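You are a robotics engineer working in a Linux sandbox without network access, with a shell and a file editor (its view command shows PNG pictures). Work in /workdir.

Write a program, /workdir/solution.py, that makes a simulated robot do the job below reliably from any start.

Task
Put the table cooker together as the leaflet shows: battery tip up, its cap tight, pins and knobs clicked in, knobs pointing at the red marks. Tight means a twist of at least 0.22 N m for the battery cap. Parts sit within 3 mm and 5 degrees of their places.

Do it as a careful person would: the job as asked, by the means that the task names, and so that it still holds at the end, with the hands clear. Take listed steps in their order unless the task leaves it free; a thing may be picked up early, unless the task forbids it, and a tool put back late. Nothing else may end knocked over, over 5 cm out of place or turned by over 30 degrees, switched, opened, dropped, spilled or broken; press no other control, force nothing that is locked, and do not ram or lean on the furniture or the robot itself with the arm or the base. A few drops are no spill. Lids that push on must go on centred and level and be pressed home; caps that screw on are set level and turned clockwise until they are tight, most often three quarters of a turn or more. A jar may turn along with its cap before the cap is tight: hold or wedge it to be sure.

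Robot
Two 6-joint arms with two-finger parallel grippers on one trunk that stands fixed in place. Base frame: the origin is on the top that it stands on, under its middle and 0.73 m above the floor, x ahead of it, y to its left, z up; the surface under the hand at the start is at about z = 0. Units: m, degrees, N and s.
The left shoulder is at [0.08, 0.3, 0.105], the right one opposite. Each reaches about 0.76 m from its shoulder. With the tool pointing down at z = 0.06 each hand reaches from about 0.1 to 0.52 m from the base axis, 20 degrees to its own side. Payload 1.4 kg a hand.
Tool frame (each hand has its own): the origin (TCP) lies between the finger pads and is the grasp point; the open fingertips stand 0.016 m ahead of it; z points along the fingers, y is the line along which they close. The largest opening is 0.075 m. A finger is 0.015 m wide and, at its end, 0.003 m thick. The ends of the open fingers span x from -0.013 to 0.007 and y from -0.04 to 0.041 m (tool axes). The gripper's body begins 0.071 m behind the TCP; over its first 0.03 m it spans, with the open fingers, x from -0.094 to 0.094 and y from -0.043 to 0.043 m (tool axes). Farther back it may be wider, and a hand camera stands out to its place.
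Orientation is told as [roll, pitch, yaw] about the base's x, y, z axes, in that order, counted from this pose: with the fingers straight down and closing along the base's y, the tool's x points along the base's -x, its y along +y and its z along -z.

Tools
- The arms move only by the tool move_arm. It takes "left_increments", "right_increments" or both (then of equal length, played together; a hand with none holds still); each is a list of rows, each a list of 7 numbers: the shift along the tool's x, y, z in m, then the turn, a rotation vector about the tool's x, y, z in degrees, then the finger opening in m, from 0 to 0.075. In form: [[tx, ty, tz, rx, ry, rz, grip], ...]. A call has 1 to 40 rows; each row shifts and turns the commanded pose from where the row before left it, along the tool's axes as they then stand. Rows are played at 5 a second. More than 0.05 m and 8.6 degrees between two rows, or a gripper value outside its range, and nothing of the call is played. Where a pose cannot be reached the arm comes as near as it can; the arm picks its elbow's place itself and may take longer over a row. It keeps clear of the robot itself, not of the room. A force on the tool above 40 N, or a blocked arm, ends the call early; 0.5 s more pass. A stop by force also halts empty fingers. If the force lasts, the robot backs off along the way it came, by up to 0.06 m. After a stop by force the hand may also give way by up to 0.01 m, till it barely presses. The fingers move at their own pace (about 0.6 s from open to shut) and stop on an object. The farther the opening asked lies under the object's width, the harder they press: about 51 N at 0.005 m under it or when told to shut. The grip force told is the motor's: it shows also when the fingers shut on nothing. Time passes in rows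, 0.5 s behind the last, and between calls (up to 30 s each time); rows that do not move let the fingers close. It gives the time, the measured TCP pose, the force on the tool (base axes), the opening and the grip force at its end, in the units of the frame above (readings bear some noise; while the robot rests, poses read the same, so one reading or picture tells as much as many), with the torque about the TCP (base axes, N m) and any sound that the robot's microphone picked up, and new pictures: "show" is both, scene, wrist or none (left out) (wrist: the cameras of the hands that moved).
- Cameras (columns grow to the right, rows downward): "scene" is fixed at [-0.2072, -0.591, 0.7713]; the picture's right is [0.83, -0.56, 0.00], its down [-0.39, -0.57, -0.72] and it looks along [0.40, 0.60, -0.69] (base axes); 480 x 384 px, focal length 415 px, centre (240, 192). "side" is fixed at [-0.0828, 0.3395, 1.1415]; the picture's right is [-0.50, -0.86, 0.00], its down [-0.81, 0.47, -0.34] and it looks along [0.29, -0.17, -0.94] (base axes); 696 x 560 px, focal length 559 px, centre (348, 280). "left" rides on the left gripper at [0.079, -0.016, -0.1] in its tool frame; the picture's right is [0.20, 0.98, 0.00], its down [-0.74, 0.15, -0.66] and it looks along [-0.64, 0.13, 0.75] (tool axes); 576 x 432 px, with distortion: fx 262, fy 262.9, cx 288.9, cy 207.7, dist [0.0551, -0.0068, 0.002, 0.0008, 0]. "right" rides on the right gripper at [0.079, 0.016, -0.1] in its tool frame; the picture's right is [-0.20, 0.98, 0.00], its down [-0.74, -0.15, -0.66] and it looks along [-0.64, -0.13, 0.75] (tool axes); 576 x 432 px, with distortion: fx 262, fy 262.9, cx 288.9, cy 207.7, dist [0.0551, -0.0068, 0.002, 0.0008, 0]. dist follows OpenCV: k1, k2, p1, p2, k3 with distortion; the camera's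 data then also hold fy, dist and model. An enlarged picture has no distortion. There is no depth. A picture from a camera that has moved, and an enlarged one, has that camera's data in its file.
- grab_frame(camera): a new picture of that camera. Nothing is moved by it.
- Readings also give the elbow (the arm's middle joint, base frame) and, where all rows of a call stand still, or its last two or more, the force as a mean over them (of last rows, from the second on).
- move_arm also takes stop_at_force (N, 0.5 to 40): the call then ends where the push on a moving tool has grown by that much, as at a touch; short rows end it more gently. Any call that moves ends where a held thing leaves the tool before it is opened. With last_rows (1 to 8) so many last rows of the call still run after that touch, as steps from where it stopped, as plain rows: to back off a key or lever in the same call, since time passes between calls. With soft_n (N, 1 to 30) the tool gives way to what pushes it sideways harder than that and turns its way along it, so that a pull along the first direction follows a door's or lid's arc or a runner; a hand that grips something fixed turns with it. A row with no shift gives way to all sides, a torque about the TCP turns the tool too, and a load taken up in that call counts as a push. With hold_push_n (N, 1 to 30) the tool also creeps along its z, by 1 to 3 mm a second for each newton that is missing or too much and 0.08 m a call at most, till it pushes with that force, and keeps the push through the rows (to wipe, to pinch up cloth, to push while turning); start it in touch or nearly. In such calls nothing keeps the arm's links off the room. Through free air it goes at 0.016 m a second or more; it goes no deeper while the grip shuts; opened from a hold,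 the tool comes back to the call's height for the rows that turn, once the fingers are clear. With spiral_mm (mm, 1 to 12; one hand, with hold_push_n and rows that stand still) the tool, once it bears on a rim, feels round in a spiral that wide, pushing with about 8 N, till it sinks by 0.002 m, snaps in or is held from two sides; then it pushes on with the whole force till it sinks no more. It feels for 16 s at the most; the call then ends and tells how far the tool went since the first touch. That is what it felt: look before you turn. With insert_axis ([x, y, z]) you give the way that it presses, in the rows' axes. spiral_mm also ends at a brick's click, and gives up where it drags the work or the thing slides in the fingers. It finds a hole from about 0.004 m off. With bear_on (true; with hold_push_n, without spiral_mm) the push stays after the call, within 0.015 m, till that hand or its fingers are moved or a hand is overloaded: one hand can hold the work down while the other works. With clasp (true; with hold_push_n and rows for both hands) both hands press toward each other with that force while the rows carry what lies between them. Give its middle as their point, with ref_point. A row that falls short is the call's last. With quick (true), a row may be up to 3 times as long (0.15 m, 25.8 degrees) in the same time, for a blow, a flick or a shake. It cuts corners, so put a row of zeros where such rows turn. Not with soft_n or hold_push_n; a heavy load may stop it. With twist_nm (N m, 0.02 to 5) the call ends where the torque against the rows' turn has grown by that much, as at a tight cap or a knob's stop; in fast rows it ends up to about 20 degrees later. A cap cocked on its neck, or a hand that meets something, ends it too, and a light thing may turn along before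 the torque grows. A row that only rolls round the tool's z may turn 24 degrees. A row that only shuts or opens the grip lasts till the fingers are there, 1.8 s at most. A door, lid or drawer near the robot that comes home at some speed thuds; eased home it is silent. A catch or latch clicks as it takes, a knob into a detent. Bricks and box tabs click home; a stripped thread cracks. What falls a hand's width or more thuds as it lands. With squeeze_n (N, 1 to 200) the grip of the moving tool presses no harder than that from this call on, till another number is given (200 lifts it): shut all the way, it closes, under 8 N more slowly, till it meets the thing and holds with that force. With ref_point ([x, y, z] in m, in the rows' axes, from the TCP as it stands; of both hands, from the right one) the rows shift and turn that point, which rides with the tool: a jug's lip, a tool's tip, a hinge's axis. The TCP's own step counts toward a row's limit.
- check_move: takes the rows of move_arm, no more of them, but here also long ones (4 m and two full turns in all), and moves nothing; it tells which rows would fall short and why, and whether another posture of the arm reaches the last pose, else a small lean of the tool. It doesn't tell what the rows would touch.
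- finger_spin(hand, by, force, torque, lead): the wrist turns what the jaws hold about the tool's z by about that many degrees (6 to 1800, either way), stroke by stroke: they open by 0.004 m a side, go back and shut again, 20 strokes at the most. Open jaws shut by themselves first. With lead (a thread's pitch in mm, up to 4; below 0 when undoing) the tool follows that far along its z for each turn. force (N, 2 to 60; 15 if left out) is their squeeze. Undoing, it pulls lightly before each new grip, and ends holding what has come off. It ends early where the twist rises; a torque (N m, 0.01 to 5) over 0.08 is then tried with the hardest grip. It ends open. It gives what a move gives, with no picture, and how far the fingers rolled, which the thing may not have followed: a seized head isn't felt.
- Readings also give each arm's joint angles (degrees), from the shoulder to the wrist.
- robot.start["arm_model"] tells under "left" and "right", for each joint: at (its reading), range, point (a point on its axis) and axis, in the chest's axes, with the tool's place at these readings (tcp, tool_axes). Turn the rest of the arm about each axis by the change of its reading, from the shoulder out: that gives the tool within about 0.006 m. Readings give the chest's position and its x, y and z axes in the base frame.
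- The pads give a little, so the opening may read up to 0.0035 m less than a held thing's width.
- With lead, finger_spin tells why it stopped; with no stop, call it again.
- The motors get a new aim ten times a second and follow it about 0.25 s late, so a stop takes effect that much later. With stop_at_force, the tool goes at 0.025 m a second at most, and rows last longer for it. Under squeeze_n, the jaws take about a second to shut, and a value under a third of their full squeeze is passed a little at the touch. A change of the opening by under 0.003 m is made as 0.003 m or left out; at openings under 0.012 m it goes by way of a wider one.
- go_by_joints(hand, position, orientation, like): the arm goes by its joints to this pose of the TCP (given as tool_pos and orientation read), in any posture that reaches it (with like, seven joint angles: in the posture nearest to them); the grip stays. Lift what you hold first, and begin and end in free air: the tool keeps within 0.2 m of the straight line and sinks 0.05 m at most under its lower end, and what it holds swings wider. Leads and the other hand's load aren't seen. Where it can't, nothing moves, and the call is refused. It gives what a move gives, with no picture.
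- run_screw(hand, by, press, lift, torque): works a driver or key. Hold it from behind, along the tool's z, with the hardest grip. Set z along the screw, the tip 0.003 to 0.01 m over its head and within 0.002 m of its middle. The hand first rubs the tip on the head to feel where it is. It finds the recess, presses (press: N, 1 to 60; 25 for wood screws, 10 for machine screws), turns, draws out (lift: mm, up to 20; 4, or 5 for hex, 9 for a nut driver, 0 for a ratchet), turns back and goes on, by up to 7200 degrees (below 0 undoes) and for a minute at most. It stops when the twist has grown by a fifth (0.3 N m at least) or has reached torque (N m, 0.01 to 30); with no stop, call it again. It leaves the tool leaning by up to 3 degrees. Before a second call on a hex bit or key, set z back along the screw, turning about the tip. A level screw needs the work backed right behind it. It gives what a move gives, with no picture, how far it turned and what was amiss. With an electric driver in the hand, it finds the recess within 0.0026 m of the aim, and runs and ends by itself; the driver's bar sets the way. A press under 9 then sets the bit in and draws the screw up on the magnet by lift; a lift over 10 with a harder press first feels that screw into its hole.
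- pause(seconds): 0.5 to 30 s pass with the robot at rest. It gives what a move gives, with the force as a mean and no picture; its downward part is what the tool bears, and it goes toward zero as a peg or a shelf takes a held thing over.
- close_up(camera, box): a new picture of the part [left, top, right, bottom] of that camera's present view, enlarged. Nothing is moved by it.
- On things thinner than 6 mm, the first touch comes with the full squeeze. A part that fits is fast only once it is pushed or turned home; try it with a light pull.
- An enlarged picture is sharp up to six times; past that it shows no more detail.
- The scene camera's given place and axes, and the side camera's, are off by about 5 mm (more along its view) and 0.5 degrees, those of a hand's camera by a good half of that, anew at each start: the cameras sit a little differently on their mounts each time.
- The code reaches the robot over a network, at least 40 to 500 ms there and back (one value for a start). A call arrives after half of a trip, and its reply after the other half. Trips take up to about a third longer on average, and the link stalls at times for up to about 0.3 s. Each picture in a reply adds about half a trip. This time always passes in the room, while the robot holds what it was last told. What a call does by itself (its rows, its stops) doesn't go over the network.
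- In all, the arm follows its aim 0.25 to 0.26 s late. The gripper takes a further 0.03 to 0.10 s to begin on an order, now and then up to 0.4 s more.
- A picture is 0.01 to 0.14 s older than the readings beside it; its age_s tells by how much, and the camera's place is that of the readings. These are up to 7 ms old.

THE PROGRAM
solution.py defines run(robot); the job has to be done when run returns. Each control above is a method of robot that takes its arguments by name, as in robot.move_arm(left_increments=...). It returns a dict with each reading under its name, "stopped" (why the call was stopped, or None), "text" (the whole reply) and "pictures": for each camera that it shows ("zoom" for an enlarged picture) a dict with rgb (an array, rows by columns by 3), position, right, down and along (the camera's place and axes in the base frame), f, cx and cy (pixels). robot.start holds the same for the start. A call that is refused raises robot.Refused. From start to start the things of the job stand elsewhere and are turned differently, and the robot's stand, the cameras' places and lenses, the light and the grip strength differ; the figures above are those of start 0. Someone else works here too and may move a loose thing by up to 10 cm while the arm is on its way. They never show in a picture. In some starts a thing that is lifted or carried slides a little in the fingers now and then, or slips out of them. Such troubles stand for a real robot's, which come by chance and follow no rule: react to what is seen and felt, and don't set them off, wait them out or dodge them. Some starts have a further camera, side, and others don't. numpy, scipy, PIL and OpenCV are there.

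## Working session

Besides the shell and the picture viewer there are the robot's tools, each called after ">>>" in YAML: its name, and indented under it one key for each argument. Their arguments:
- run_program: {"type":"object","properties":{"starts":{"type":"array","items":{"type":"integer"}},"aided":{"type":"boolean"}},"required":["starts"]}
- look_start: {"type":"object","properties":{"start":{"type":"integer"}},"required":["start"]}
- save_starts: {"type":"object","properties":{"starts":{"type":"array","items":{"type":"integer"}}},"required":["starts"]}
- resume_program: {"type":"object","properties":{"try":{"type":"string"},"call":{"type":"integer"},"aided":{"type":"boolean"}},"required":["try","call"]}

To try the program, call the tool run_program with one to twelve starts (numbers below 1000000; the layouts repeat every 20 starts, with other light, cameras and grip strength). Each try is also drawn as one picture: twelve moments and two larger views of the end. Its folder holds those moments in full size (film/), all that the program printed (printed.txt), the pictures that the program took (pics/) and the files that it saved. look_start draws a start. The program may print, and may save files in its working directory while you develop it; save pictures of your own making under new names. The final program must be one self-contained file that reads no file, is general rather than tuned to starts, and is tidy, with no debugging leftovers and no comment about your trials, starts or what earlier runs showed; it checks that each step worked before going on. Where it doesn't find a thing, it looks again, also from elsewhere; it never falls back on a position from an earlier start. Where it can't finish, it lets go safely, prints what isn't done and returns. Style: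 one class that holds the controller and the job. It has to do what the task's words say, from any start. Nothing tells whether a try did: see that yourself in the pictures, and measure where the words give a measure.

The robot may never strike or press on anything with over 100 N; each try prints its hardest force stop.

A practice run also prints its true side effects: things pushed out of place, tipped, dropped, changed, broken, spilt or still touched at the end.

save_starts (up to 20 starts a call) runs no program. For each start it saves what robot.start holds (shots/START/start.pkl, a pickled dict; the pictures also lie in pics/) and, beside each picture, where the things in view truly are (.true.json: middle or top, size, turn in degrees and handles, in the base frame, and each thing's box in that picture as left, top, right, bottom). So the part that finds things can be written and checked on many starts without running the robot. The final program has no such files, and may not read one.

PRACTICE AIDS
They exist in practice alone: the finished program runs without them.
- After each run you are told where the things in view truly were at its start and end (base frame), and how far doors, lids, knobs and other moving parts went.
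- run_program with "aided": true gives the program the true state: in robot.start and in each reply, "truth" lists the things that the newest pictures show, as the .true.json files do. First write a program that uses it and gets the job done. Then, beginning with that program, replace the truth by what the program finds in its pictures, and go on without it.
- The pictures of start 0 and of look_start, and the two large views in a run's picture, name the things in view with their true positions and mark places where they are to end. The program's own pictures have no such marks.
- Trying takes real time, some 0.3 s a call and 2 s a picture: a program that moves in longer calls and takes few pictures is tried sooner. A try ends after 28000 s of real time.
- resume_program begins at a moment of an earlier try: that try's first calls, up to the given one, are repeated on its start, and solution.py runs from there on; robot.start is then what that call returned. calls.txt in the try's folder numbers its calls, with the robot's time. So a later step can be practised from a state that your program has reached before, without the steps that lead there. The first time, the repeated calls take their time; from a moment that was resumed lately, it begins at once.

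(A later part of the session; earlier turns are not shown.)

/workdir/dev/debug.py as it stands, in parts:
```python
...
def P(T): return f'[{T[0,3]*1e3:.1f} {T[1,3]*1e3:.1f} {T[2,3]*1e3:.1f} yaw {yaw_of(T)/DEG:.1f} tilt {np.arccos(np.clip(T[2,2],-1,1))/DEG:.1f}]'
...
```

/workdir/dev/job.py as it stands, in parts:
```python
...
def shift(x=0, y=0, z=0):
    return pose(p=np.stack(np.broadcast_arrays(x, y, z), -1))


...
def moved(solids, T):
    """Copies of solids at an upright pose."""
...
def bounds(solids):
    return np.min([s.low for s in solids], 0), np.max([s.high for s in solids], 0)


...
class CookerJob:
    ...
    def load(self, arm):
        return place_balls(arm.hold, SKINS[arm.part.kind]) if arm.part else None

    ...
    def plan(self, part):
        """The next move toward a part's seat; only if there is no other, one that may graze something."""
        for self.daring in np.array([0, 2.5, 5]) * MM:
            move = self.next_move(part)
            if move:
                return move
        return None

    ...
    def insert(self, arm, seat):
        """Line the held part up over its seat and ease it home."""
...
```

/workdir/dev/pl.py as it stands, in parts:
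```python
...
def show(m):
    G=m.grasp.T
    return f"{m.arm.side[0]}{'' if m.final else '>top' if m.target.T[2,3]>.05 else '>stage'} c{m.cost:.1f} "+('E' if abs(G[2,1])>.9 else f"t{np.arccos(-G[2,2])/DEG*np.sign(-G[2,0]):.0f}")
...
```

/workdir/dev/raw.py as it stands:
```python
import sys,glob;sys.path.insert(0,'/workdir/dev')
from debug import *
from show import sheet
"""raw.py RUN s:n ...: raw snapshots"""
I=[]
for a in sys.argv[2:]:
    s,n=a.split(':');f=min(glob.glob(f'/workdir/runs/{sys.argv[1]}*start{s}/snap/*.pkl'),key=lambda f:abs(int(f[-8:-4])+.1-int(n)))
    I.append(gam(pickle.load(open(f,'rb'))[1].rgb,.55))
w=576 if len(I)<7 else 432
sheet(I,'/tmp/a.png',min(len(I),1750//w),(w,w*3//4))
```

```bash
cd /workdir/runs; for s in 222 211 202; do echo == $s; grep -E "STROKE|PLAN turn|STOPPED|REALIGN|crack" 028_start$s/log.txt | sed 's/the torque grew.*//' | cut -c1-170 | tail -60 | grep -v "STOPPED stopped" ; done
```

```text
== 222
 246   PLAN turn left stroke 150 t0
 257     STROKE False turned 3.6 T [-0.09, -0.78, -0.09] F [1.6, 0.7, 1.1] q [ -6.7   13.36  98.4   64.85   0.3  -83.3 ]
 264     STROKE False turned 7.9 T [0.07, -0.19, -0.04] F [1.4, 0.0, 0.6] q [ -6.87  14.14  97.61  64.95   0.33 -79.07]
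 271     STROKE False turned 12.2 T [-0.06, -0.51, -0.05] F [-0.2, -0.1, 0.2] q [ -6.96  14.83  96.79  65.09   0.48 -74.77]
 279     STROKE False turned 7.3 T [-0.08, -0.34, 0.0] F [-0.4, -0.5, 0.4] q [ -6.76  14.04  97.71  64.97   0.4  -79.57]
 286     STROKE False turned 10.7 T [0.02, -0.23, -0.02] F [-0.1, -0.7, 0.5] q [ -6.94  14.7   96.9   65.22   0.47 -76.24]
 294     STROKE True turned 19.7 T [-0.05, -0.37, 0.1] F [-8.7, 0.7, 0.4] q [ -7.29  16.17  95.18  65.63   0.27 -67.57]
 302     STROKE False turned 4.8 T [-0.14, -0.99, -0.1] F [1.7, 0.7, 1.6] q [ -6.8   13.82  98.07  64.93   0.35 -81.91]
 309     STROKE True turned 19.5 T [-0.04, -0.05, 0.15] F [-7.0, 1.1, -0.2] q [ -7.35  16.06  95.36  65.49   0.38 -68.04]
 317     STROKE False turned 13.8 T [-0.01, -0.05, -0.11] F [0.7, 0.9, 1.0] q [ -7.04  15.17  96.03  65.63   0.21 -73.42]
 325     STROKE True turned 19.4 T [-0.17, -0.13, 0.09] F [-6.7, 2.2, 0.7] q [ -7.32  16.45  95.21  65.54   0.27 -67.91]
 333     STROKE False turned 3.4 T [0.05, -0.59, -0.1] F [1.6, 1.2, 1.5] q [ -6.8   13.43  98.51  64.77   0.27 -83.5 ]
 340     STROKE True turned 19.2 T [0.0, 0.1, 0.08] F [-5.4, 0.8, 0.0] q [ -7.43  16.14  95.42  65.41   0.24 -68.21]
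 348     STROKE False turned 4.3 T [-0.24, -0.81, -0.15] F [2.1, 0.1, 1.5] q [ -6.82  13.64  98.49  64.59   0.33 -82.52]
 355     STROKE True turned 19.5 T [0.05, -0.19, 0.09] F [-7.8, 0.6, 0.0] q [ -7.37  16.12  95.17  65.63   0.39 -67.86]
 363     STROKE False turned 18.5 T [-0.17, -0.23, -0.13] F [1.4, 1.1, 2.0] q [ -7.25  16.08  95.26  65.57   0.34 -68.74]
 371     STROKE True turned 19.3 T [0.05, 0.06, 0.12] F [-5.4, 0.7, 0.4] q [ -7.23  16.03  95.35  65.41   0.33 -68.02]
 379     STROKE False turned 5.1 T [-0.2, -0.82, -0.1] F [2.0, 0.5, 0.8] q [ -6.79  13.78  98.22  64.71   0.28 -81.69]
 386     STROKE False turned 1.2 T [0.08, -0.02, -0.02] F [0.4, -0.3, 0.4] q [ -6.81  13.2   99.13  64.49   0.34 -85.72]
 393     STROKE True turned 19.6 T [-0.12, -0.39, 0.09] F [-8.0, 2.2, -0.2] q [ -7.29  16.47  95.16  65.57   0.29 -67.68]
 401     STROKE False turned 3.0 T [-0.1, -0.64, -0.09] F [1.3, 0.6, 1.9] q [ -6.76  13.45  98.59  64.67   0.35 -83.87]
 408     STROKE True turned 19.0 T [0.03, 0.26, 0.1] F [-6.7, 1.0, -0.8] q [ -7.4   15.94  95.49  65.36   0.31 -68.38]
 416     STROKE False turned 14.6 T [0.03, -0.17, -0.08] F [0.2, 0.5, 0.3] q [ -7.1   15.4   96.18  65.28   0.35 -72.69]
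 424     STROKE True turned 18.9 T [0.05, 0.15, 0.1] F [-7.1, 0.9, -0.6] q [ -7.4   15.98  95.74  65.07   0.31 -68.38]
 435     STROKE True turned 149.1 T [0.1, 0.0, 0.1] F [7.2, -3.7, 2.3] q [-20.24  18.63  92.1   65.71  -0.19  48.71]
 443     STROKE False turned 3.1 T [-0.01, -0.68, -0.12] F [1.1, 0.8, 1.2] q [ -6.83  13.16  98.8   64.45   0.28 -83.94]
 450     STROKE False turned 10.1 T [-0.02, -0.34, 0.02] F [0.9, 0.1, 1.2] q [ -6.98  14.69  97.39  64.7    0.33 -76.97]
 458     STROKE False turned 2.1 T [-0.11, -0.46, 0.01] F [0.5, 0.7, 0.6] q [ -6.61  13.46  98.97  64.4    0.4  -84.62]
 465     STROKE True turned 19.3 T [-0.06, 0.06, 0.1] F [-7.4, 1.4, 0.1] q [ -7.31  16.15  95.93  64.83   0.38 -68.1 ]
 473     STROKE False turned 7.8 T [0.11, 0.0, -0.06] F [0.3, -1.2, 0.4] q [ -6.78  14.38  97.96  64.47   0.4  -79.18]
 480     STROKE False turned 18.6 T [-0.14, -0.39, 0.04] F [0.6, 0.0, 0.0] q [ -7.2   16.16  95.69  65.01   0.48 -68.6 ]
 488     STROKE False turned 18.7 T [-0.02, -0.19, 0.01] F [0.4, -0.2, -0.6] q [ -7.27  16.    95.68  65.05   0.42 -68.66]
 496     STROKE False turned 1.6 T [0.06, -0.48, 0.03] F [0.4, 0.5, 0.2] q [ -6.78  13.3   99.24  64.17   0.27 -85.29]
 504     STROKE False turned 5.5 T [0.02, -0.43, -0.03] F [0.0, 0.4, 0.6] q [ -7.    13.88  98.53  64.27   0.19 -81.6 ]
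== 211
 225   PLAN turn left stroke 130 t20
 240     STROKE True turned 129.4 T [-0.09, -0.35, 0.13] F [-9.9, 3.9, 0.8] q [-34.81  32.23  72.22  70.39  19.35  69.26]
 252     STROKE True turned 129.3 T [0.01, -0.2, 0.12] F [-9.1, 3.9, -0.3] q [-34.75  32.07  71.94  70.47  19.86  69.02]
 261     STROKE True turned 128.9 T [0.24, 0.15, 0.13] F [-8.4, 2.0, 0.7] q [-34.62  31.97  72.11  70.32  20.06  68.76]
 270     STROKE True turned 129.5 T [0.1, -0.18, 0.08] F [-8.9, 4.2, -0.2] q [-34.76  32.11  72.37  70.1   19.89  69.33]
 278     STROKE False turned 94.9 T [0.11, 0.48, -0.12] F [1.2, 1.1, -0.1] q [-35.67  27.22  79.97  57.91  12.22  33.33]
 286     STROKE True turned 19.6 T [0.25, 0.19, 0.14] F [7.0, -6.9, 4.8] q [-38.86  27.73  79.15  59.81 -13.29 -41.84]
 295     STROKE False turned 109.5 T [-0.08, -0.54, 0.08] F [-1.0, 0.3, 0.1] q [-35.22  29.12  77.52  61.89  16.14  48.01]
 303     STROKE False turned 11.6 T [0.62, 0.13, 0.19] F [0.1, -1.8, 0.0] q [-38.66  28.3   78.12  61.81 -14.11 -49.78]
 312     STROKE False turned 14.2 T [0.66, 0.13, 0.19] F [0.4, -2.8, 1.2] q [-38.52  28.24  78.56  60.81 -13.58 -47.22]
 321     STROKE False turned 0.4 T [0.58, 0.37, 0.23] F [0.0, -1.4, 1.3] q [-39.04  30.17  75.58  65.91 -16.69 -61.5 ]
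 328     STROKE False turned 0.8 T [0.51, 0.17, 0.2] F [0.8, -1.4, 0.9] q [-39.16  30.18  75.18  66.32 -17.04 -61.43]
== 202
  30 REALIGN [ 1.06 -0.18  0.09 -1.    0.03  1.59]
 208   PLAN turn left stroke 150 t0
 219     STROKE False turned 2.8 T [-0.04, -0.62, -0.1] F [2.4, 0.3, 2.1] q [ -6.39  12.9   98.74  64.67   0.31 -83.69]
 227     STROKE True turned 19.6 T [0.07, -0.08, 0.1] F [-7.4, 0.6, -0.4] q [ -7.19  15.77  95.57  65.41   0.25 -67.67]
 235     STROKE False turned 3.5 T [-0.17, -0.66, -0.08] F [0.6, 0.0, 0.5] q [ -6.51  13.    98.65  64.66   0.25 -83.01]
 242     STROKE True turned 19.3 T [-0.01, 0.0, 0.11] F [-7.7, 1.1, 0.0] q [ -7.1   15.8   95.56  65.44   0.33 -67.89]
 251     STROKE True turned 149.7 T [0.05, 0.46, 0.09] F [7.9, -2.6, 4.5] q [-20.06  17.88  92.46  65.39   0.71  49.64]
 260     STROKE True turned 149.9 T [0.14, 0.19, 0.11] F [6.7, -3.9, 3.2] q [-19.84  17.83  92.67  65.38   0.73  50.15]
 268     STROKE False turned 8.3 T [0.0, -0.47, -0.12] F [2.6, 0.1, 1.9] q [ -6.54  13.58  97.92  64.6    0.4  -78.34]
 275     STROKE True turned 19.1 T [0.23, 0.22, 0.09] F [-4.4, 0.5, 0.1] q [ -7.16  15.93  95.96  64.9    0.32 -68.05]
 285     STROKE True turned 150.1 T [-0.04, 0.66, 0.1] F [8.7, -3.3, 6.7] q [-19.86  17.57  92.86  65.13   1.25  50.01]
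 294     STROKE True turned 149.5 T [-0.11, -0.14, 0.06] F [4.8, -3.9, 4.2] q [-20.06  18.21  92.72  65.08   0.66  49.34]
 306     STROKE False turned 9.8 T [0.0, -0.42, -0.1] F [1.2, -0.4, 0.9] q [ -6.76  14.1   98.18  64.     0.35 -76.85]
 315     STROKE True turned 19.1 T [0.22, 0.09, 0.1] F [-7.4, 0.0, 0.6] q [ -7.    15.6   96.74  64.17   0.45 -67.89]
 323     STROKE False turned 14.6 T [-0.37, -0.65, -0.11] F [1.2, 1.3, 0.8] q [ -6.73  15.05  97.31  64.03   0.21 -72.21]
 331     STROKE False turned 4.1 T [-0.1, -0.44, -0.06] F [-0.2, 0.5, 0.6] q [ -6.7   13.17  99.51  63.61   0.17 -82.69]
 338     STROKE False turned 12.9 T [-0.1, -0.68, 0.02] F [-0.3, -0.6, 1.0] q [ -6.67  15.08  97.39  64.21   0.44 -73.77]
 346     STROKE False turned 1.3 T [0.03, -0.64, 0.01] F [0.0, -0.5, 0.9] q [ -6.45  12.94 100.08  63.49   0.39 -85.17]
 353     STROKE False turned 2.1 T [0.08, -0.67, 0.04] F [-1.0, 0.8, 0.4] q [ -6.53  13.11  99.47  64.04   0.32 -84.54]
```

```bash
cd /workdir/runs; grep -E "PLAN|match fallen|! advance|CHECKPOINT|Traceback|STOPPED|STROKE" 028_start200/log.txt | cut -c1-190 | head -60
```

```text
 132 CHECKPOINT survey real 345 cpu 52 clock 261.2 rss 383 at 19:06:18
 132   PLAN copper pin  left final=False c9.9 t-70 [473.6 606.6 5.5 yaw -83.6 tilt 90.0] -> [229.2 495.9 5.5 yaw -3.4 tilt 90.0] cpu 2
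 161   PLAN copper pin  left final=True c4.2 t-50 [229.2 495.9 5.5 yaw -3.4 tilt 90.0] -> [227.5 235.7 62.0 yaw 103.7 tilt 0.0] cpu 0
 261  ! advance: RuntimeError('the copper pin does not go in')
 263   PLAN held final=False c1.4 [149.2 -15.9 5.5 yaw -123.4 tilt 90.0]
 278   PLAN copper pin  left final=True c3.7 t-50 [149.2 -15.9 5.5 yaw -123.4 tilt 90.0] -> [227.5 235.7 62.0 yaw -146.3 tilt 0.0] cpu 0
 339 CHECKPOINT 01 real 945 cpu 64 clock 750.4 rss 383 at 19:16:18
 339   PLAN ring cover  left final=True c2.1 t10 [455.3 526.4 0.0 yaw 50.0 tilt 0.0] -> [255.2 211.4 84.0 yaw 3.7 tilt 0.0] cpu 0
 348    match fallen ring cover v348 merit 0.70 score 0.79 [511.1 499.0 0.9 yaw -14.7 tilt 0.6] cpu 7
 348  ! advance: RuntimeError('the hands cannot get at the ring cover')
 356    match fallen ring cover v356 merit 0.75 score 0.80 [513.5 500.9 1.0 yaw -4.8 tilt 0.8] cpu 6
 356  ! advance: RuntimeError('the hands cannot get at the ring cover')
 364    match fallen ring cover v364 merit 0.74 score 0.81 [513.9 499.7 1.1 yaw 5.7 tilt 0.8] cpu 7
 364  ! advance: RuntimeError('the hands cannot get at the ring cover')
 372    match fallen ring cover v372 merit 0.71 score 0.78 [512.5 499.5 0.9 yaw -21.9 tilt 0.8] cpu 7
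 372  ! advance: RuntimeError('the hands cannot get at the ring cover')
 380    match fallen ring cover v380 merit 0.74 score 0.80 [513.0 499.8 0.1 yaw -9.5 tilt 0.6] cpu 7
 380  ! advance: RuntimeError('the hands cannot get at the ring cover')
 388    match fallen ring cover v388 merit 0.74 score 0.81 [512.5 499.8 0.1 yaw -16.5 tilt 0.8] cpu 7
 388  ! advance: RuntimeError('the hands cannot get at the ring cover')
 396    match fallen ring cover v396 merit 0.73 score 0.80 [511.6 502.3 0.3 yaw -15.5 tilt 0.7] cpu 7
 396  ! advance: RuntimeError('the hands cannot get at the ring cover')
 404    match fallen ring cover v404 merit 0.73 score 0.80 [512.0 499.1 -0.4 yaw -7.4 tilt 0.6] cpu 8
 404  ! advance: RuntimeError('the hands cannot get at the ring cover')
 412    match fallen ring cover v412 merit 0.71 score 0.79 [511.9 502.4 0.1 yaw -31.9 tilt 1.0] cpu 7
 412  ! advance: RuntimeError('the hands cannot get at the ring cover')
 420    match fallen ring cover v420 merit 0.73 score 0.80 [513.6 500.9 0.5 yaw -32.2 tilt 0.8] cpu 7
 420  ! advance: RuntimeError('the hands cannot get at the ring cover')
 428    match fallen ring cover v428 merit 0.73 score 0.80 [513.0 497.9 1.2 yaw 15.5 tilt 0.7] cpu 7
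 428  ! advance: RuntimeError('the hands cannot get at the ring cover')
 436    match fallen ring cover v436 merit 0.61 score 0.68 [514.6 501.3 1.4 yaw -45.9 tilt 0.9] cpu 7
 440    match fallen ring cover v440 merit 0.72 score 0.81 [512.6 498.7 1.5 yaw 44.9 tilt 0.9] cpu 7
 440  ! advance: RuntimeError('the hands cannot get at the ring cover')
 448    match fallen ring cover v448 merit 0.76 score 0.81 [512.6 501.6 0.5 yaw -13.9 tilt 0.8] cpu 7
 448  ! advance: RuntimeError('the hands cannot get at the ring cover')
 456    match fallen ring cover v456 merit 0.72 score 0.80 [512.5 500.6 -0.1 yaw -27.4 tilt 0.7] cpu 8
 456  ! advance: RuntimeError('the hands cannot get at the ring cover')
 464    match fallen ring cover v464 merit 0.54 score 0.61 [511.7 500.0 0.7 yaw -0.1 tilt 4.5] cpu 8
 468    match fallen ring cover v468 merit 0.72 score 0.79 [511.8 499.2 0.9 yaw 27.6 tilt 0.8] cpu 8
 468  ! advance: RuntimeError('the hands cannot get at the ring cover')
 472   PLAN wind guard  left final=True c0.4 t10 [416.9 -60.5 0.0 yaw 46.9 tilt 0.0] -> [255.2 211.4 57.3 yaw 138.7 tilt 0.0] cpu 0
 480  ! advance: RuntimeError('the fingers do not get round the wind guard')
 484   PLAN wind guard  left final=True c0.8 t10 [416.9 -60.5 0.0 yaw 46.9 tilt 0.0] -> [255.2 211.4 57.3 yaw 138.7 tilt 0.0] cpu 0
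 490  ! advance: RuntimeError('the fingers do not get round the wind guard')
 494   PLAN wind guard  left final=True c1.2 t20 [416.9 -60.5 0.0 yaw -43.1 tilt 0.0] -> [255.2 211.4 57.3 yaw -131.3 tilt 0.0] cpu 0
 527 CHECKPOINT 08 real 1624 cpu 284 clock 1319.8 rss 383 at 19:27:37
```

```bash
cd /workdir/runs; awk '$1>=472 && $1<=496' 028_start200/log.txt | cut -c1-170 | head -50; ls 028_start200/snap | tail -22 | tr '\n' ' '; cd ../dev; cat t15.py; grep -n "'cap'" src/3_shapes.py
```

```text
 472 ! fit_part: RuntimeError('the ring cover could not be fitted: the hands cannot get at the ring cover')
 472 > fit_part wind guard[416.9 -60.5 0.0 yaw 46.9 tilt 0.0] 
 472  > advance wind guard[416.9 -60.5 0.0 yaw 46.9 tilt 0.0] 
 472   PLAN wind guard  left final=True c0.4 t10 [416.9 -60.5 0.0 yaw 46.9 tilt 0.0] -> [255.2 211.4 57.3 yaw 138.7 tilt 0.0] cpu 0
 472   > pick  
 472    > approach  
 475     > sight_part left wind guard[416.9 -60.5 0.0 yaw 46.9 tilt 0.0] [416.9 -60.5 0.0 yaw 46.9 tilt 0.0] 0.022 
 476      match wind guard v476 merit 0.58 score 0.76
 476     < sight_part [409.7 -63.4 -0.1 yaw 46.4 tilt 0.7] cpu 0.3
 478     settle x2 [0.2 1.4 2.5 0.2 0.1 0.1] sag [ 0.14 -0.19 -0.05 -0.    0.03  0.05]
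 480     settle x2 [ 0.9  1.3 11.2  0.4  0.3  0.2] sag [ 0.08  1.    1.   -1.   -0.02  0.42]
 480    ! approach: RuntimeError('the fingers do not get round the wind guard')
 480   ! pick: RuntimeError('the fingers do not get round the wind guard')
 480  ! advance: RuntimeError('the fingers do not get round the wind guard')
 480  > recover  
 484  > advance wind guard[416.9 -60.5 0.0 yaw 46.9 tilt 0.0] 
 484   PLAN wind guard  left final=True c0.8 t10 [416.9 -60.5 0.0 yaw 46.9 tilt 0.0] -> [255.2 211.4 57.3 yaw 138.7 tilt 0.0] cpu 0
 484   > pick  
 484    > approach  
 487     > sight_part left wind guard[416.9 -60.5 0.0 yaw 46.9 tilt 0.0] [416.9 -60.5 0.0 yaw 46.9 tilt 0.0] 0.022 
 488      match wind guard v488 merit 0.62 score 0.77
 488     < sight_part [411.0 -63.7 -0.0 yaw 46.4 tilt 0.7] cpu 0.3
 490     settle x2 [-2.9 -0.1 -7.9 -0.3 -0.8 -0. ] sag [ 0.02  0.1  -0.46  0.04 -0.05  0.01]
 490    ! approach: RuntimeError('the fingers do not get round the wind guard')
 490   ! pick: RuntimeError('the fingers do not get round the wind guard')
 490  ! advance: RuntimeError('the fingers do not get round the wind guard')
 490  > recover  
 494  > advance wind guard[416.9 -60.5 0.0 yaw 46.9 tilt 0.0] 
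 494   PLAN wind guard  left final=True c1.2 t20 [416.9 -60.5 0.0 yaw -43.1 tilt 0.0] -> [255.2 211.4 57.3 yaw -131.3 tilt 0.0] cpu 0
 494   > pick  
 494    > approach  
0396.pkl 0404.pkl 0412.pkl 0420.pkl 0428.pkl 0436.pkl 0440.pkl 0448.pkl 0456.pkl 0464.pkl 0468.pkl 0476.pkl 0488.pkl 0498.pkl 0501.pkl 0505.pkl 0509.pkl 0510.pkl 0515.pkl 0516.pkl 0526.pkl 0527.pkl import sys,os;sys.path.insert(0,'/workdir/dev');os.chdir('/tmp')
from debug import *
for a in sys.argv[2:]:
    s,n=a.split(':');j,v=snap(f'{sys.argv[1]}*start{s}',int(n));arm=j.left if v.arm.side=='left' else j.right
    q=j.joints(arm);print(a,'q',(q/DEG).round(1),'aim-read',((arm.aim-arm.reading)/DEG).round(1),'F',j.reply[arm.side+'_contact_force'],'tool',P(j.tool(arm)),'room',P(j.room.T))
    frames=links(arm.root,q[None])
    for name,T,B in zip(['turret','upper','fore','wrist','hand'],frames,LINK_BALLS[:-1]+[hand_balls(arm.grip)]):
        b=place_balls(T,B)[0];out=[]
        for nm,S,U in [('room',j.room.solids,j.room.T)]+[(t.kind,SHAPES[t.kind],t.T) for t in j.things()]:
            g=distance(S,apply(inv(U),b[:,:3]))-b[:,3];k=g.argmin()
            if g[k]<.03: out.append(f'{nm} {g[k]*1e3:.0f} ball {(B[k]*1e3).round()}')
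        print('   ',name,out)
72:    'cap': [turned(tube(0, 23.05, 0, 18, .9), 'dark')],
88:         ('battery', *NECK, 13.5, 0), ('cap', *NECK, 64, 0), ('collar', *TIMER, TOP, 0), ('collar', *GAS, TOP, 0),
115:    slack = 1.6 if kind in ('battery', 'cap') else 1
150:    step, most = (9, 54) if kind in BIG else (20, 100 if kind in ('flame ring', 'crown', 'cap', 'collar') else 180)
227:        'wind guard': (17, 4.5, 0), 'pot rest': (16, 5, 0), 'battery': (52.5, 16, 0), 'cap': (2, 3.5, 0),
242:               'crown cover': (4, 29), 'battery': (51, 33), 'cap': (5, 46), 'collar': (1.3, 44),
```

```bash
cd /workdir/dev; sed -n 100,202p src/3_shapes.py; sed -n 235,330p src/3_shapes.py
```

```text
def unturned(kind, T, like):
    """The pose T of a round part, turned about its own axis as little as may be from another pose."""
    return T if kind in TURN_STEP else pose((swing(like[:3, 2], T[:3, 2]) @ like)[:3, :3], T[:3, 3])


def apart(kind, A, B, length, angle):
    """Whether two poses of a part differ by more than a length or an angle."""
    middle = pose(p=middle_of(kind))
    error = offset(A @ middle, unturned(kind, B, A) @ middle)
    return norm(error[:3]) > length or norm(error[3:]) > angle


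def sits_right(kind, seat, T):
    """Whether a part that is measured at T is in its seat, with no side of it riding up."""
    slack = 1.6 if kind in ('battery', 'cap') else 1
    riding = norm(np.cross(seat[:3, 2], T[:3, 2])) * np.ptp(SKINS[kind][:, 0]) / 2
    angle = 2.7 if kind == 'wind guard' else 4 * slack
    return riding < slack * 2.3 * MM and not apart(kind, seat, T, slack * 2.7 * MM, angle * DEG)


def overlap(first, second):
    """Whether two things cannot both be where they are said to be; a pin may lie in a part of another colour."""
    kinds = {first.kind, second.kind}
    if kinds & set(PINS) and kinds <= set(LOOKS) and LOOKS[first.kind][0] != LOOKS[second.kind][0]:
        return False
    depths = [distance(SHAPES[a.kind], apply(inv(a.T) @ b.T, middle_of(b.kind)[None]))[0]
              for a, b in ((first, second), (second, first))]
    return min(depths) < -MM or first.kind == second.kind and norm((first.T - second.T)[:3, 3]) < .02


def lying_poses(kind):
    """The ways in which a loose part lies on the table."""
    if kind in PINS:
        heading, slope = np.array(list(product(range(0, 360, 20), (0, 22, -22)))).T * DEG
        return (shift(z=5.5 * MM + abs(slope) * .012) @ turn(2, heading) @ turn(1, np.pi / 2 + slope)
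                @ pose(p=-middle_of(kind)))
    if kind == 'pot rest':
        heading, side = np.array(list(product(range(0, 360, 15), (90, -90)))).T * DEG
        return shift(z=3 * MM) @ turn(2, heading) @ turn(0, side) @ pose(p=-middle_of(kind))
    return turn(2, np.arange(0, 360 if kind in KNOBS else 90 if kind == 'wind guard' else 1, 15) * DEG)


def on_table(kind, poses):
    """Poses of a part, each moved up or down until its lowest point is at z = 0."""
    return shift(z=-apply(poses, SKINS[kind][:, :3])[..., 2].min(-1)) @ poses


def fallen_poses(kind):
    """The ways in which a fallen part may lie or lean on the table, its middle over the origin."""
    step, most = (9, 54) if kind in BIG else (20, 100 if kind in ('flame ring', 'crown', 'cap', 'collar') else 180)
    leans = np.array([(lean, way) for lean in np.arange(0, most + 1, step) * DEG
                      for way in np.linspace(0, 2 * np.pi, int(360 / step * np.sin(lean)) + 1, endpoint=False)])
    leans = turn(2, leans[:, 1]) @ turn(0, leans[:, 0]) @ turn(2, -leans[:, 1])
    spins = {'pot rest': range(0, 360, 20), 'wind guard': range(0, 90, 18), **dict.fromkeys(KNOBS, range(0, 180, 36))}
    poses = np.vstack(leans[:, None] @ turn(2, np.radians(spins.get(kind, [0]))))
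    return on_table(kind, poses @ pose(p=-middle_of(kind)))


def tipping_angle(kind):
    return np.arctan2(LOOKS[kind][1] / 2, middle_of(kind)[2])


def leaning_poses(kind):
    """The ways in which a round part may be let go on the table, to fall on its foot or else on its side."""
    leans = *np.linspace(0, .75 * tipping_angle(kind), 4) / DEG, 90, 115
    spins = range(0, 360, 30) if kind in KNOBS else [0]
    heading, lean, spin = np.radians(list(product(range(0, 360, 15), leans, spins))).T
    return on_table(kind, turn(2, heading) @ turn(1, lean) @ turn(2, spin) @ pose(p=-middle_of(kind)))


def lean_cost(kind, T):
    """A cost for letting a round part go at a lean, which grows as it gets likelier to fall over."""
    lean = np.arccos(min(T[2, 2], 1))
    return 3 * (lean > DEG) + 3 * lean + 14 * min(lean / tipping_angle(kind), 1) ** 3


def toppled(kind, T):
    return kind in ROUND_GRIPS and T[2, 2] < .7


def edge_on(kind, T, eye):
    """Whether a part is a pot rest that shows the eye little more than its edge."""
    ray = apply(inv(T), eye) - middle_of(kind)
    return kind == 'pot rest' and abs(ray[1]) < .35 * norm(ray)


def look_alikes(kind, T):
    """A pose, and the one end for end if the part looks much the same that way."""
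    middle = pose(p=middle_of(kind))
    if kind in KNOBS or kind in PINS and T[2, 2] < .7:
        return [T, T @ middle @ turn(2 if kind in KNOBS else 0, np.pi) @ inv(middle)]
    return [T]


def middle_of(kind):
    return np.mean(bounds(SHAPES[kind]), 0)


def size_of(kind):
    return np.ptp(bounds(SHAPES[kind]), axis=0).max()


def clear_height(kind):
    """From what height over its seat a part is clear of all that it passes on its way in."""
    return {'drip pan': 23, 'wind guard': 45}.get(kind, FITS[kind][0]) * MM


# For each round kind: the height of the finger tips on it, and its width there (mm).
ROUND_GRIPS = {'burner head': (5, 56), 'flame ring': (2.5, 57.6), 'crown': (14.5, 26), 'ring cover': (4, 59),
               'crown cover': (4, 29), 'battery': (51, 33), 'cap': (5, 46), 'collar': (1.3, 44),
               'black knob': (2.5, 32), 'red knob': (2.5, 32)}
# These kinds are better held so much deeper, and then let go that far above their seats (mm).
DEEPER = {'crown': 4.5, 'battery': 7, 'wind guard': 5}


def pinch(frame, tilt, width, cost=0., lead=1., gap=9, drop=0):
    """A grasp that closes along a frame's y with the finger tips at its origin, tilted camera side down."""
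    corner = lead * 3.5 * np.clip(tilt / 30, -1, 1)
    rise = bool(lead) * (6.3 - abs(corner)) * np.sin(abs(tilt) * DEG) - drop
    T = frame @ shift(z=rise * MM) @ DOWN @ turn(1, -tilt * DEG) @ shift((.7 - corner) * MM, 0, -16 * MM)
    return Record(T=T, width=width * MM, opening=min((width + 2 * gap) * MM, OPEN), cost=cost,
                  release=max(width + 7, 12.1) * MM, drop=drop * MM)


def across(frame, tilt, depth, width, cost, gap):
    """A grasp from the side on a rod along a frame's z, which the fingers' corners pass by a depth."""
    slant = np.cos(tilt * DEG)
    tips = shift(np.sign(tilt) * (depth - 6.3 * abs(slant)) * MM, 0, -4.5 * slant * MM)
    return pinch(frame @ tips, tilt, width, cost, 0, gap)


def grasps_of(kind):
    """The ways to hold a part, as tool poses in its frame."""
    tilts = 0, 10, -10, 20, -20, 30, -30, 38, -38, 44, -44, 50
    depths = [(DEEPER[kind], 0), (0, 3)] if kind in DEEPER else [(0, 0)]
    if kind in ROUND_GRIPS:
        (tips, width), best = ROUND_GRIPS[kind], 15 if kind == 'battery' else 0
        return [pinch(R @ shift(z=tips * MM), tilt, width, cost + ((tilt - best) / 25) ** 2, drop=drop)
                for tilt in tilts for drop, cost in depths
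                for R in turn(2, np.arange(0, 360 if kind in KNOBS else 1, 15) * DEG)]
    if kind == 'drip pan':
        flare = shift(0, 72.5 * MM, 7.8 * MM) @ turn(0, -27 * DEG)
        return [pinch(flare @ R, tilt, 2.5, (tilt / 20) ** 2, gap=7) for tilt in (0, 12, -12) for R in HALF_TURNS]
    if kind == 'wind guard':
        walls = turn(2, np.radians([25, 45, 65])) @ shift(0, 68.4 * MM, 15.5 * MM)
        return [pinch(wall @ R, tilt, 4.3, cost + (tilt / 25) ** 2, gap=3.9, drop=drop)
                for tilt in tilts for drop, cost in depths for wall in walls for R in HALF_TURNS]
    if kind == 'pot rest':
        return ([pinch(shift(z=32 * MM) @ R, tilt, 6, (tilt / 40) ** 2, gap=7)
                 for tilt in (*range(-40, 51, 10), -7, -4, -2, 2, 5) for R in HALF_TURNS]
                + [across(turn(2, np.pi / 2) @ R @ shift(z=30 * MM), tilt, depth, 18.8, cost, 6) for R in HALF_TURNS
                   for depth, cost in ((6, 8), (1.8, 9)) for tilt in (-40, -45, -50, -55, -70, -90, -110, 70, 90)])
    length = 2 * middle_of(kind)[2] / MM
    ends = shift(z=length / 2 * MM) @ turn(0, np.pi / 2) @ HALF_TURNS
    return ([across(shift(z=19 * MM), tilt, depth, 11, cost, gap)
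             for depth, gap, cost, sizes in ((4.3, 5, 0, (35, 40, 45, 50, 60, 70, 80, 90, 100, 110, 120, 135)),
                                             (2.5, 3.5, 6, (55, 70, 90, 110)))
             for size in sizes for tilt in (size, -size)]
            + [pinch(T @ shift(x * MM, 0, -3.5 * MM), 0, length, 2, gap=6) for x in (-2.5, 2.5) for T in ends])


def righting_grasps(kind):
    """The ways to hold a round part that has toppled: across its width, from any side."""
    waist = shift(z=min(middle_of(kind)[2], SHAPES[kind][0].high[2] - 2 * MM))
    width = ROUND_GRIPS[kind][1]
    return [across(waist @ R, tilt, 2.5 + width / 10, width, 0, 8) for tilt in range(-174, 175, 12)
            for R in turn(2, np.arange(0, 360 if kind in KNOBS else 1, 20) * DEG)]


GRASPS = {kind: grasps_of(kind) for kind in FITS}


def bite(hold):
    """How far the finger tips reach past the axis of a pin that is held across."""
    outward = np.cross(hold[:3, 2], Y)
    return ((np.array([(-7, 0, 16), (5.6, 0, 16)]) * MM - hold[:3, 3]) @ outward * np.sign(outward[2])).max()


# A finger's section at three heights: z, back x, front x, inner face (back, front), thickness.
FINGER = np.array([(16, -7, 5.6, 0, 0, 2.54), (-10.85, -28.3, 6, .4, -.3, 7.1),
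                   (-55.5, -72.2, 5.7, 3.9, 2.5, 25.9)])
PALM = block(box((-95, 8), (-45, 45), (-100, -62)))


def finger_shapes(opening):
    """The two fingers in the tool frame."""
    levels = np.array([[(front, b, z), (front, thick, z), (back, a, z), (back, thick * (1 if z > 0 else .8), z)]
                       for z, back, front, a, b, thick in FINGER]) + Y * opening / 2 / MM
    solids = [block(np.vstack(levels[k:k + 2]) * [1, sign, 1], creases=False) for sign in (1, -1) for k in (0, 1)]
    for s in solids:
        heights = s.edges[:, :2, 2]
        keep_edges(s, (np.ptp(heights, axis=1) > MM) | (heights[:, 0] > 0))
    return solids


def beads(start, end, radius):
    """A row of balls (x, y, z, radius), given in mm."""
    count = int(norm(np.subtract(end, start)) / max(.8 * radius, 3)) + 2
```

```bash
cd /workdir/dev; timeout 60 python t15.py 028 200:476 200:488 200:498 200:501; python raw.py 028 200:476 200:488 200:498 200:468; ls ../runs/028_start200/film ../runs/028_start200/pics | tail -30 | tr '\n' ' '; sed -n 476,492p ../runs/028_start200/calls.txt | cut -c1-150
```

```text
200:476 q [-50.6  38.   64.3  72.8   7.8  56.1] aim-read [-0.4  1.3 -1.2 -0.4  0.7  0.6] F [-7.4, 8.6, -3.2] tool [351.0 -29.0 74.8 yaw 72.9 tilt 170.8] room [622.3 620.7 0.0 yaw 0.2 tilt 0.0]
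    turret []
    upper []
    fore []
    wrist []
    hand []
200:488 q [-53.3  51.7  43.2  75.8   1.8  13.7] aim-read [ 0.   1.9 -1.5  0.6  0.9  1.3] F [-8.5, 11.1, -2.4] tool [353.8 -81.1 63.3 yaw 112.8 tilt 170.2] room [622.3 620.7 0.0 yaw 0.2 tilt 0.0]
    turret []
    upper []
    fore []
    wrist []
    hand ['wind guard 25 ball [ 4. -7. 15.  1.]']
200:498 q [-43.5  33.1  72.8  66.3 -17.  -63.9] aim-read [-0.8  0.9 -0.7 -0.8 -1.1 -0.9] F [-6.9, 7.9, -2.7] tool [386.3 7.1 71.7 yaw -158.4 tilt 161.1] room [622.3 620.7 0.0 yaw 0.2 tilt 0.0]
    turret []
    upper []
    fore []
    wrist []
    hand []
200:501 q [-44.9  34.3  81.3  56.3 -18.6 -65.1] aim-read [ 0.  -0.4 -0.2 -0.  -0.1 -0.2] F [-1.7, 2.3, -1.7] tool [383.5 1.5 26.9 yaw -158.5 tilt 159.5] room [622.3 620.7 0.0 yaw 0.2 tilt 0.0]
    turret []
    upper []
    fore []
    wrist []
    hand ['cooker 23 ball [ -3.  16. -37.   8.]', 'wind guard 2 ball [ 4. -8.  6.  2.]']
499_zoom.json 499_zoom.png 507_zoom.json 507_zoom.png 516_zoom.json 516_zoom.png 520_zoom.json 520_zoom.png 528_zoom.json 528_zoom.png 541_zoom.json 541_zoom.png 551_zoom.json 551_zoom.png 554_zoom.json 554_zoom.png 558_zoom.json 558_zoom.png 563_zoom.json 563_zoom.png 564_zoom.json 564_zoom.png 569_zoom.json 569_zoom.png 570_zoom.json 570_zoom.png 580_zoom.json 580_zoom.png 581_zoom.json 581_zoom.png 476 1189.0 s close_up
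477 1193.2 s move_arm
478 1196.6 s move_arm
479 1200.5 s move_arm
480 1203.8 s move_arm
481 1205.0 s move_arm
482 1207.3 s move_arm
483 1207.6 s check_move
484 1213.2 s move_arm
485 1214.2 s go_by_joints
486 1214.5 s check_move
487 1221.5 s move_arm
488 1221.7 s close_up
489 1225.9 s move_arm
490 1229.5 s move_arm
491 1230.6 s move_arm
492 1233.1 s move_arm
```

View /tmp/a.png

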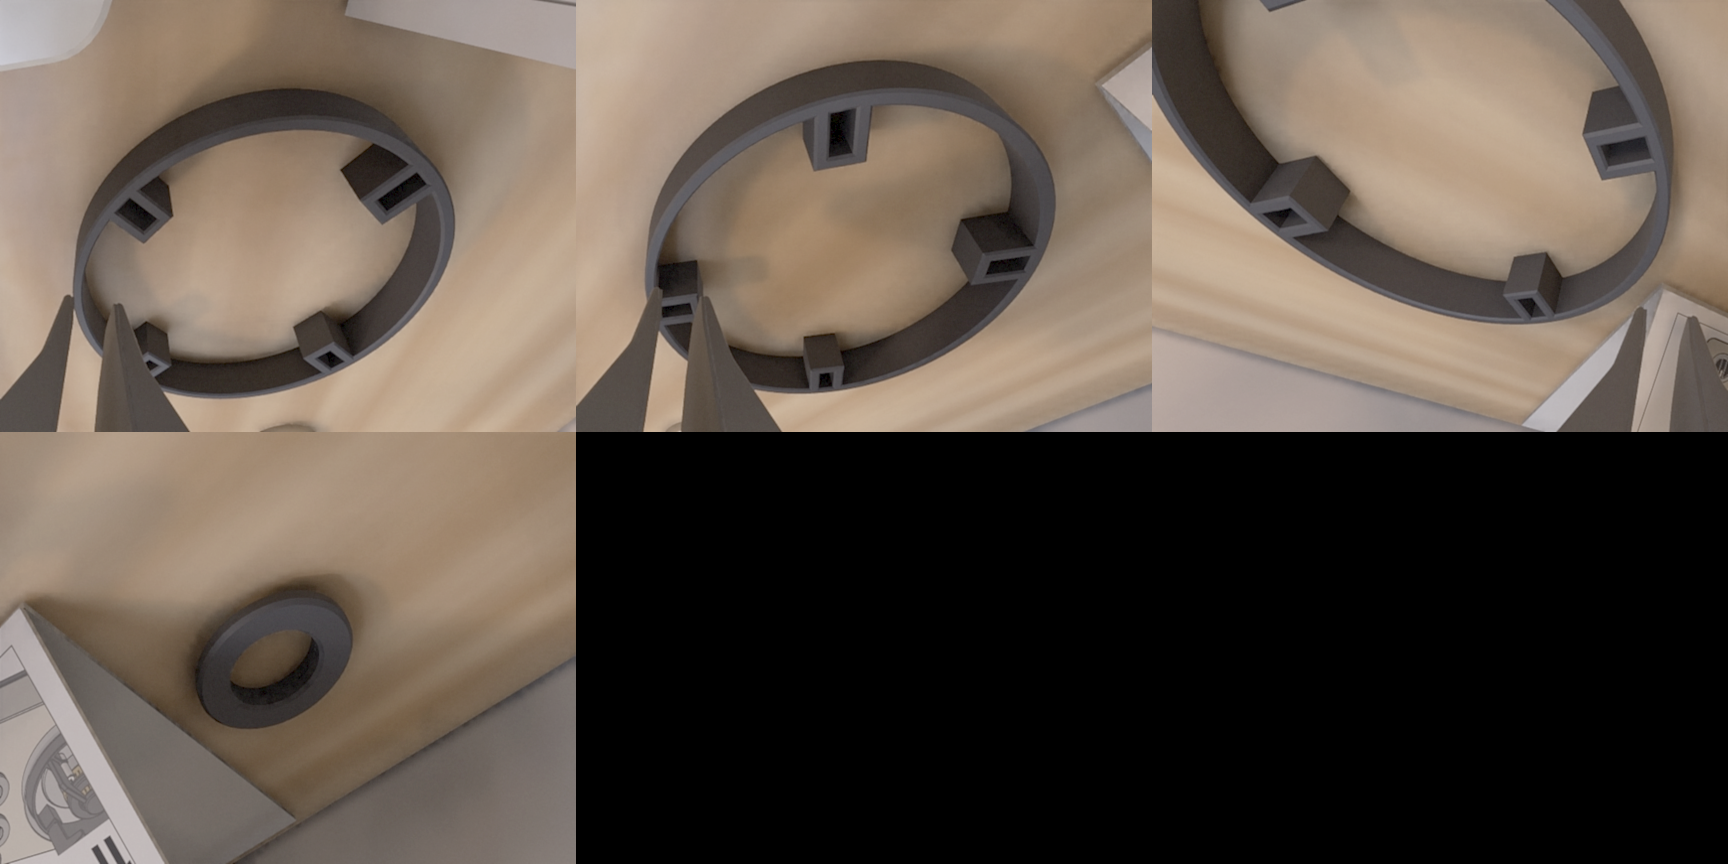

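```bash
cd /workdir/dev; cat > t19.py <<'EOF'
import sys,os;sys.path.insert(0,'/workdir/dev');os.chdir('/tmp')
from pl import *
j=load('/workdir/runs/028_start200/ck_01.pkl');p=j.parts[6];print(bounds([j.room.screens[2]]),P(j.room.T))
for a in j.arms: a.reading=a.park-a.zero
for w in (8,4,0):
  j.room.solids=WALLS+[s for y in (-w*MM,w*MM) for s in moved(j.room.screens[2:],shift(y=y))]
  for x,y in [(.512,.4995),(.512,.51),(.54,.52),(.48,.495)]:
    p.T=shift(x,y);t=time.time();m=j.plan(p);print(w,x,y,m and (m.source.part.name,show(m),j.daring,P(m.take)),round(time.time()-t,1),flush=True)
EOF
timeout 110 python t19.py; sed -n 330,365p src/3_shapes.py
```

```text
(array([-0.2 , -0.58,  0.  ]), array([-0.03, -0.16,  0.26])) [622.3 620.7 0.0 yaw 0.2 tilt 0.0]
8 0.512 0.4995 None 5.8
8 0.512 0.51 None 5.0
8 0.54 0.52 None 4.0
8 0.48 0.495 None 7.5
4 0.512 0.4995 None 5.4
4 0.512 0.51 None 4.7
4 0.54 0.52 None 3.7
4 0.48 0.495 None 7.7
0 0.512 0.4995 None 5.5
0 0.512 0.51 None 5.0
0 0.54 0.52 ('ring cover', 'l c14.6 t38', np.float64(0.005), '[540.0 520.0 0.0 yaw -20.0 tilt 0.0]') 3.7
0 0.48 0.495 None 7.1
    count = int(norm(np.subtract(end, start)) / max(.8 * radius, 3)) + 2
    return np.c_[np.linspace(start, end, count), np.full(count, radius)] * MM


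def finger_balls():
    rows = []
    for z in (14.8, 12, 9, 5.5, 2, -2, -7, -13, -20, -28, -37, -47, -57):
        _, back, front, _, inner, outer = [np.interp(-z, -FINGER[:, 0], column) for column in FINGER.T]
        r = (outer - inner) / 2
        rows.append(beads((back + r, inner + r, z), (front - r, inner + r, z), r))
    return np.vstack(rows)


FINGER_BALLS = finger_balls()
LINK_BALLS = [beads((0, 0, -70), (15, 0, 5), 48),
              beads((70, 0, 0), (264, 0, 0), 44),
              np.vstack([beads((0, 0, 0), (40, 0, 50), 42), beads((70, 0, 42), (252, 0, 0), 38)]),
              np.vstack([beads((0, 0, 50), (0, 0, 0), 38), beads((40, 0, 0), (78, 0, 0), 38)]),
              np.vstack([beads((-44, 0, -170), (-44, 0, -115), 36), beads((-10, 0, -150), (75, 0, -125), 16),
                         beads((86, -14, -108), (86, 14, -108), 22)]
                        + [beads((-80, y, -82), (-8, y, -82), 23) for y in (-27, 0, 27)])]


def hand_balls(opening):
    finger = FINGER_BALLS + [0, opening / 2, 0, 0]
    return np.vstack([finger, finger * [1, -1, 1, 1], LINK_BALLS[-1]])


def skin(solids, step=5 * MM):
    """Balls of no size along the edges of a shape."""
    points = np.vstack([outline(solids, eye, step)[0] for eye in (Z + .01 * X, .01 * X - Z)])
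    points = points[np.unique((points / step).round(), axis=0, return_index=True)[1]]
    return np.c_[points, np.zeros(len(points))]


SKINS = {kind: skin(solids) for kind, solids in SHAPES.items()}
```

```bash
cd /workdir/runs/028_start200; ls film; python - <<'EOF'
import cv2,glob,numpy as np
fs=sorted(glob.glob('film/*'))
ims=[cv2.imread(f) for f in fs if f.endswith(('.png','.jpg'))]
print([i.shape for i in ims][:14])
EOF
awk '$1>=132 && $1<=162' log.txt | cut -c1-150 | grep -v "load change\|lower" | head -40
```

```text
00_0s.png
01_57s.png
02_101s.png
03_133s.png
04_205s.png
05_303s.png
06_424s.png
07_585s.png
08_812s.png
09_968s.png
10_1141s.png
11_1326s.png
[(400, 640, 3), (400, 640, 3), (400, 640, 3), (400, 640, 3), (400, 640, 3), (400, 640, 3), (400, 640, 3), (400, 640, 3), (400, 640, 3), (400, 640, 3), (400, 640, 3), (400, 640, 3)]
 132 < search None cpu 31.5
 132 CHECKPOINT survey real 345 cpu 52 clock 261.2 rss 383 at 19:06:18
 132 FOUND cooker[255.2 211.4 0.0 yaw 3.7 tilt 0.0]
 132 FOUND rack[317.1 423.2 0.0 yaw 8.3 tilt 0.0]
 132 FOUND drip pan[205.9 -105.4 0.0 yaw 0.0 tilt 0.0]
 132 FOUND copper pin[473.6 606.6 5.5 yaw -173.6 tilt 90.0]
 132 FOUND white pin[92.4 538.7 5.5 yaw 74.7 tilt 90.0]
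 132 FOUND burner head[-43.1 420.9 0.0 yaw 0.0 tilt 0.0]
 132 FOUND flame ring[276.9 525.0 0.0 yaw 0.0 tilt 0.0]
 132 FOUND crown[173.5 -337.3 0.0 yaw -0.0 tilt 0.0]
 132 FOUND ring cover[455.3 526.4 0.0 yaw 0.0 tilt 0.0]
 132 FOUND crown cover[-66.9 -229.1 0.0 yaw -0.0 tilt 0.0]
 132 FOUND wind guard[416.9 -60.5 0.0 yaw 46.9 tilt 0.0]
 132 FOUND pot rest[261.0 413.5 4.0 yaw -81.7 tilt 0.0]
 132 FOUND pot rest[298.6 419.0 4.0 yaw -81.7 tilt 0.0]
 132 FOUND pot rest[336.2 424.5 4.0 yaw -81.7 tilt 0.0]
 132 FOUND pot rest[373.8 430.0 4.0 yaw -81.7 tilt 0.0]
 132 FOUND battery[407.1 -286.2 0.0 yaw -0.0 tilt 0.0]
 132 FOUND cap[330.1 -237.9 0.0 yaw -0.0 tilt 0.0]
 132 FOUND collar[461.8 -216.0 0.0 yaw -0.0 tilt 0.0]
 132 FOUND collar[261.4 -241.9 0.0 yaw 0.0 tilt 0.0]
 132 FOUND black knob[260.5 -317.7 0.0 yaw -58.7 tilt 0.0]
 132 FOUND red knob[196.5 -274.3 0.0 yaw -100.4 tilt 0.0]
 132 > fit_part copper pin[473.6 606.6 5.5 yaw -173.6 tilt 90.0] 
 132  > advance copper pin[473.6 606.6 5.5 yaw -173.6 tilt 90.0] 
 132   PLAN copper pin  left final=False c9.9 t-70 [473.6 606.6 5.5 yaw -83.6 tilt 90.0] -> [229.2 495.9 5.5 yaw -3.4 tilt 90.0] cpu 2
 132   > pick  
 132    > approach  
 137     > sight_part left copper pin[473.6 606.6 5.5 yaw -173.6 tilt 90.0] [473.6 606.6 5.5 yaw -173.6 tilt 90.0] 0.022 
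 138      match copper pin v138 merit 0.80 score 0.82
 138     < sight_part [475.5 609.2 6.2 yaw 6.7 tilt 90.0] cpu 0.3
 140     settle x2 [-1.1  0.5 -0.8 -0.  -0.   0. ] sag [-0.   -0.18 -0.41  0.19 -0.11 -0.03]
 141     settle x1 [ 1.   1.   2.4 -0.1 -0.  -0.1] sag [ 0.11 -0.04 -0.34 -0.08 -0.12  0.04]
 141     > sight_part left copper pin[473.6 606.6 5.5 yaw -173.6 tilt 90.0] [475.5 609.2 6.2 yaw 6.7 tilt 90.0] 0.008 
 142      match copper pin v142 merit 0.85 score 0.88
 142     < sight_part [475.4 607.1 7.2 yaw -173.0 tilt 89.8] cpu 0.3
 145     settle x3 [ 1.8 -1.2  1.8  0.2  0.1 -0.1] sag [ 0.04  0.28  0.14 -0.57  0.08  0.04]
 145    < approach [475.4 607.1 7.2 yaw -173.0 tilt 89.8] cpu 0.7
 146    grip 0.0 9.6 50.5
 148    match copper pin v148 merit 0.84 score 0.87
```

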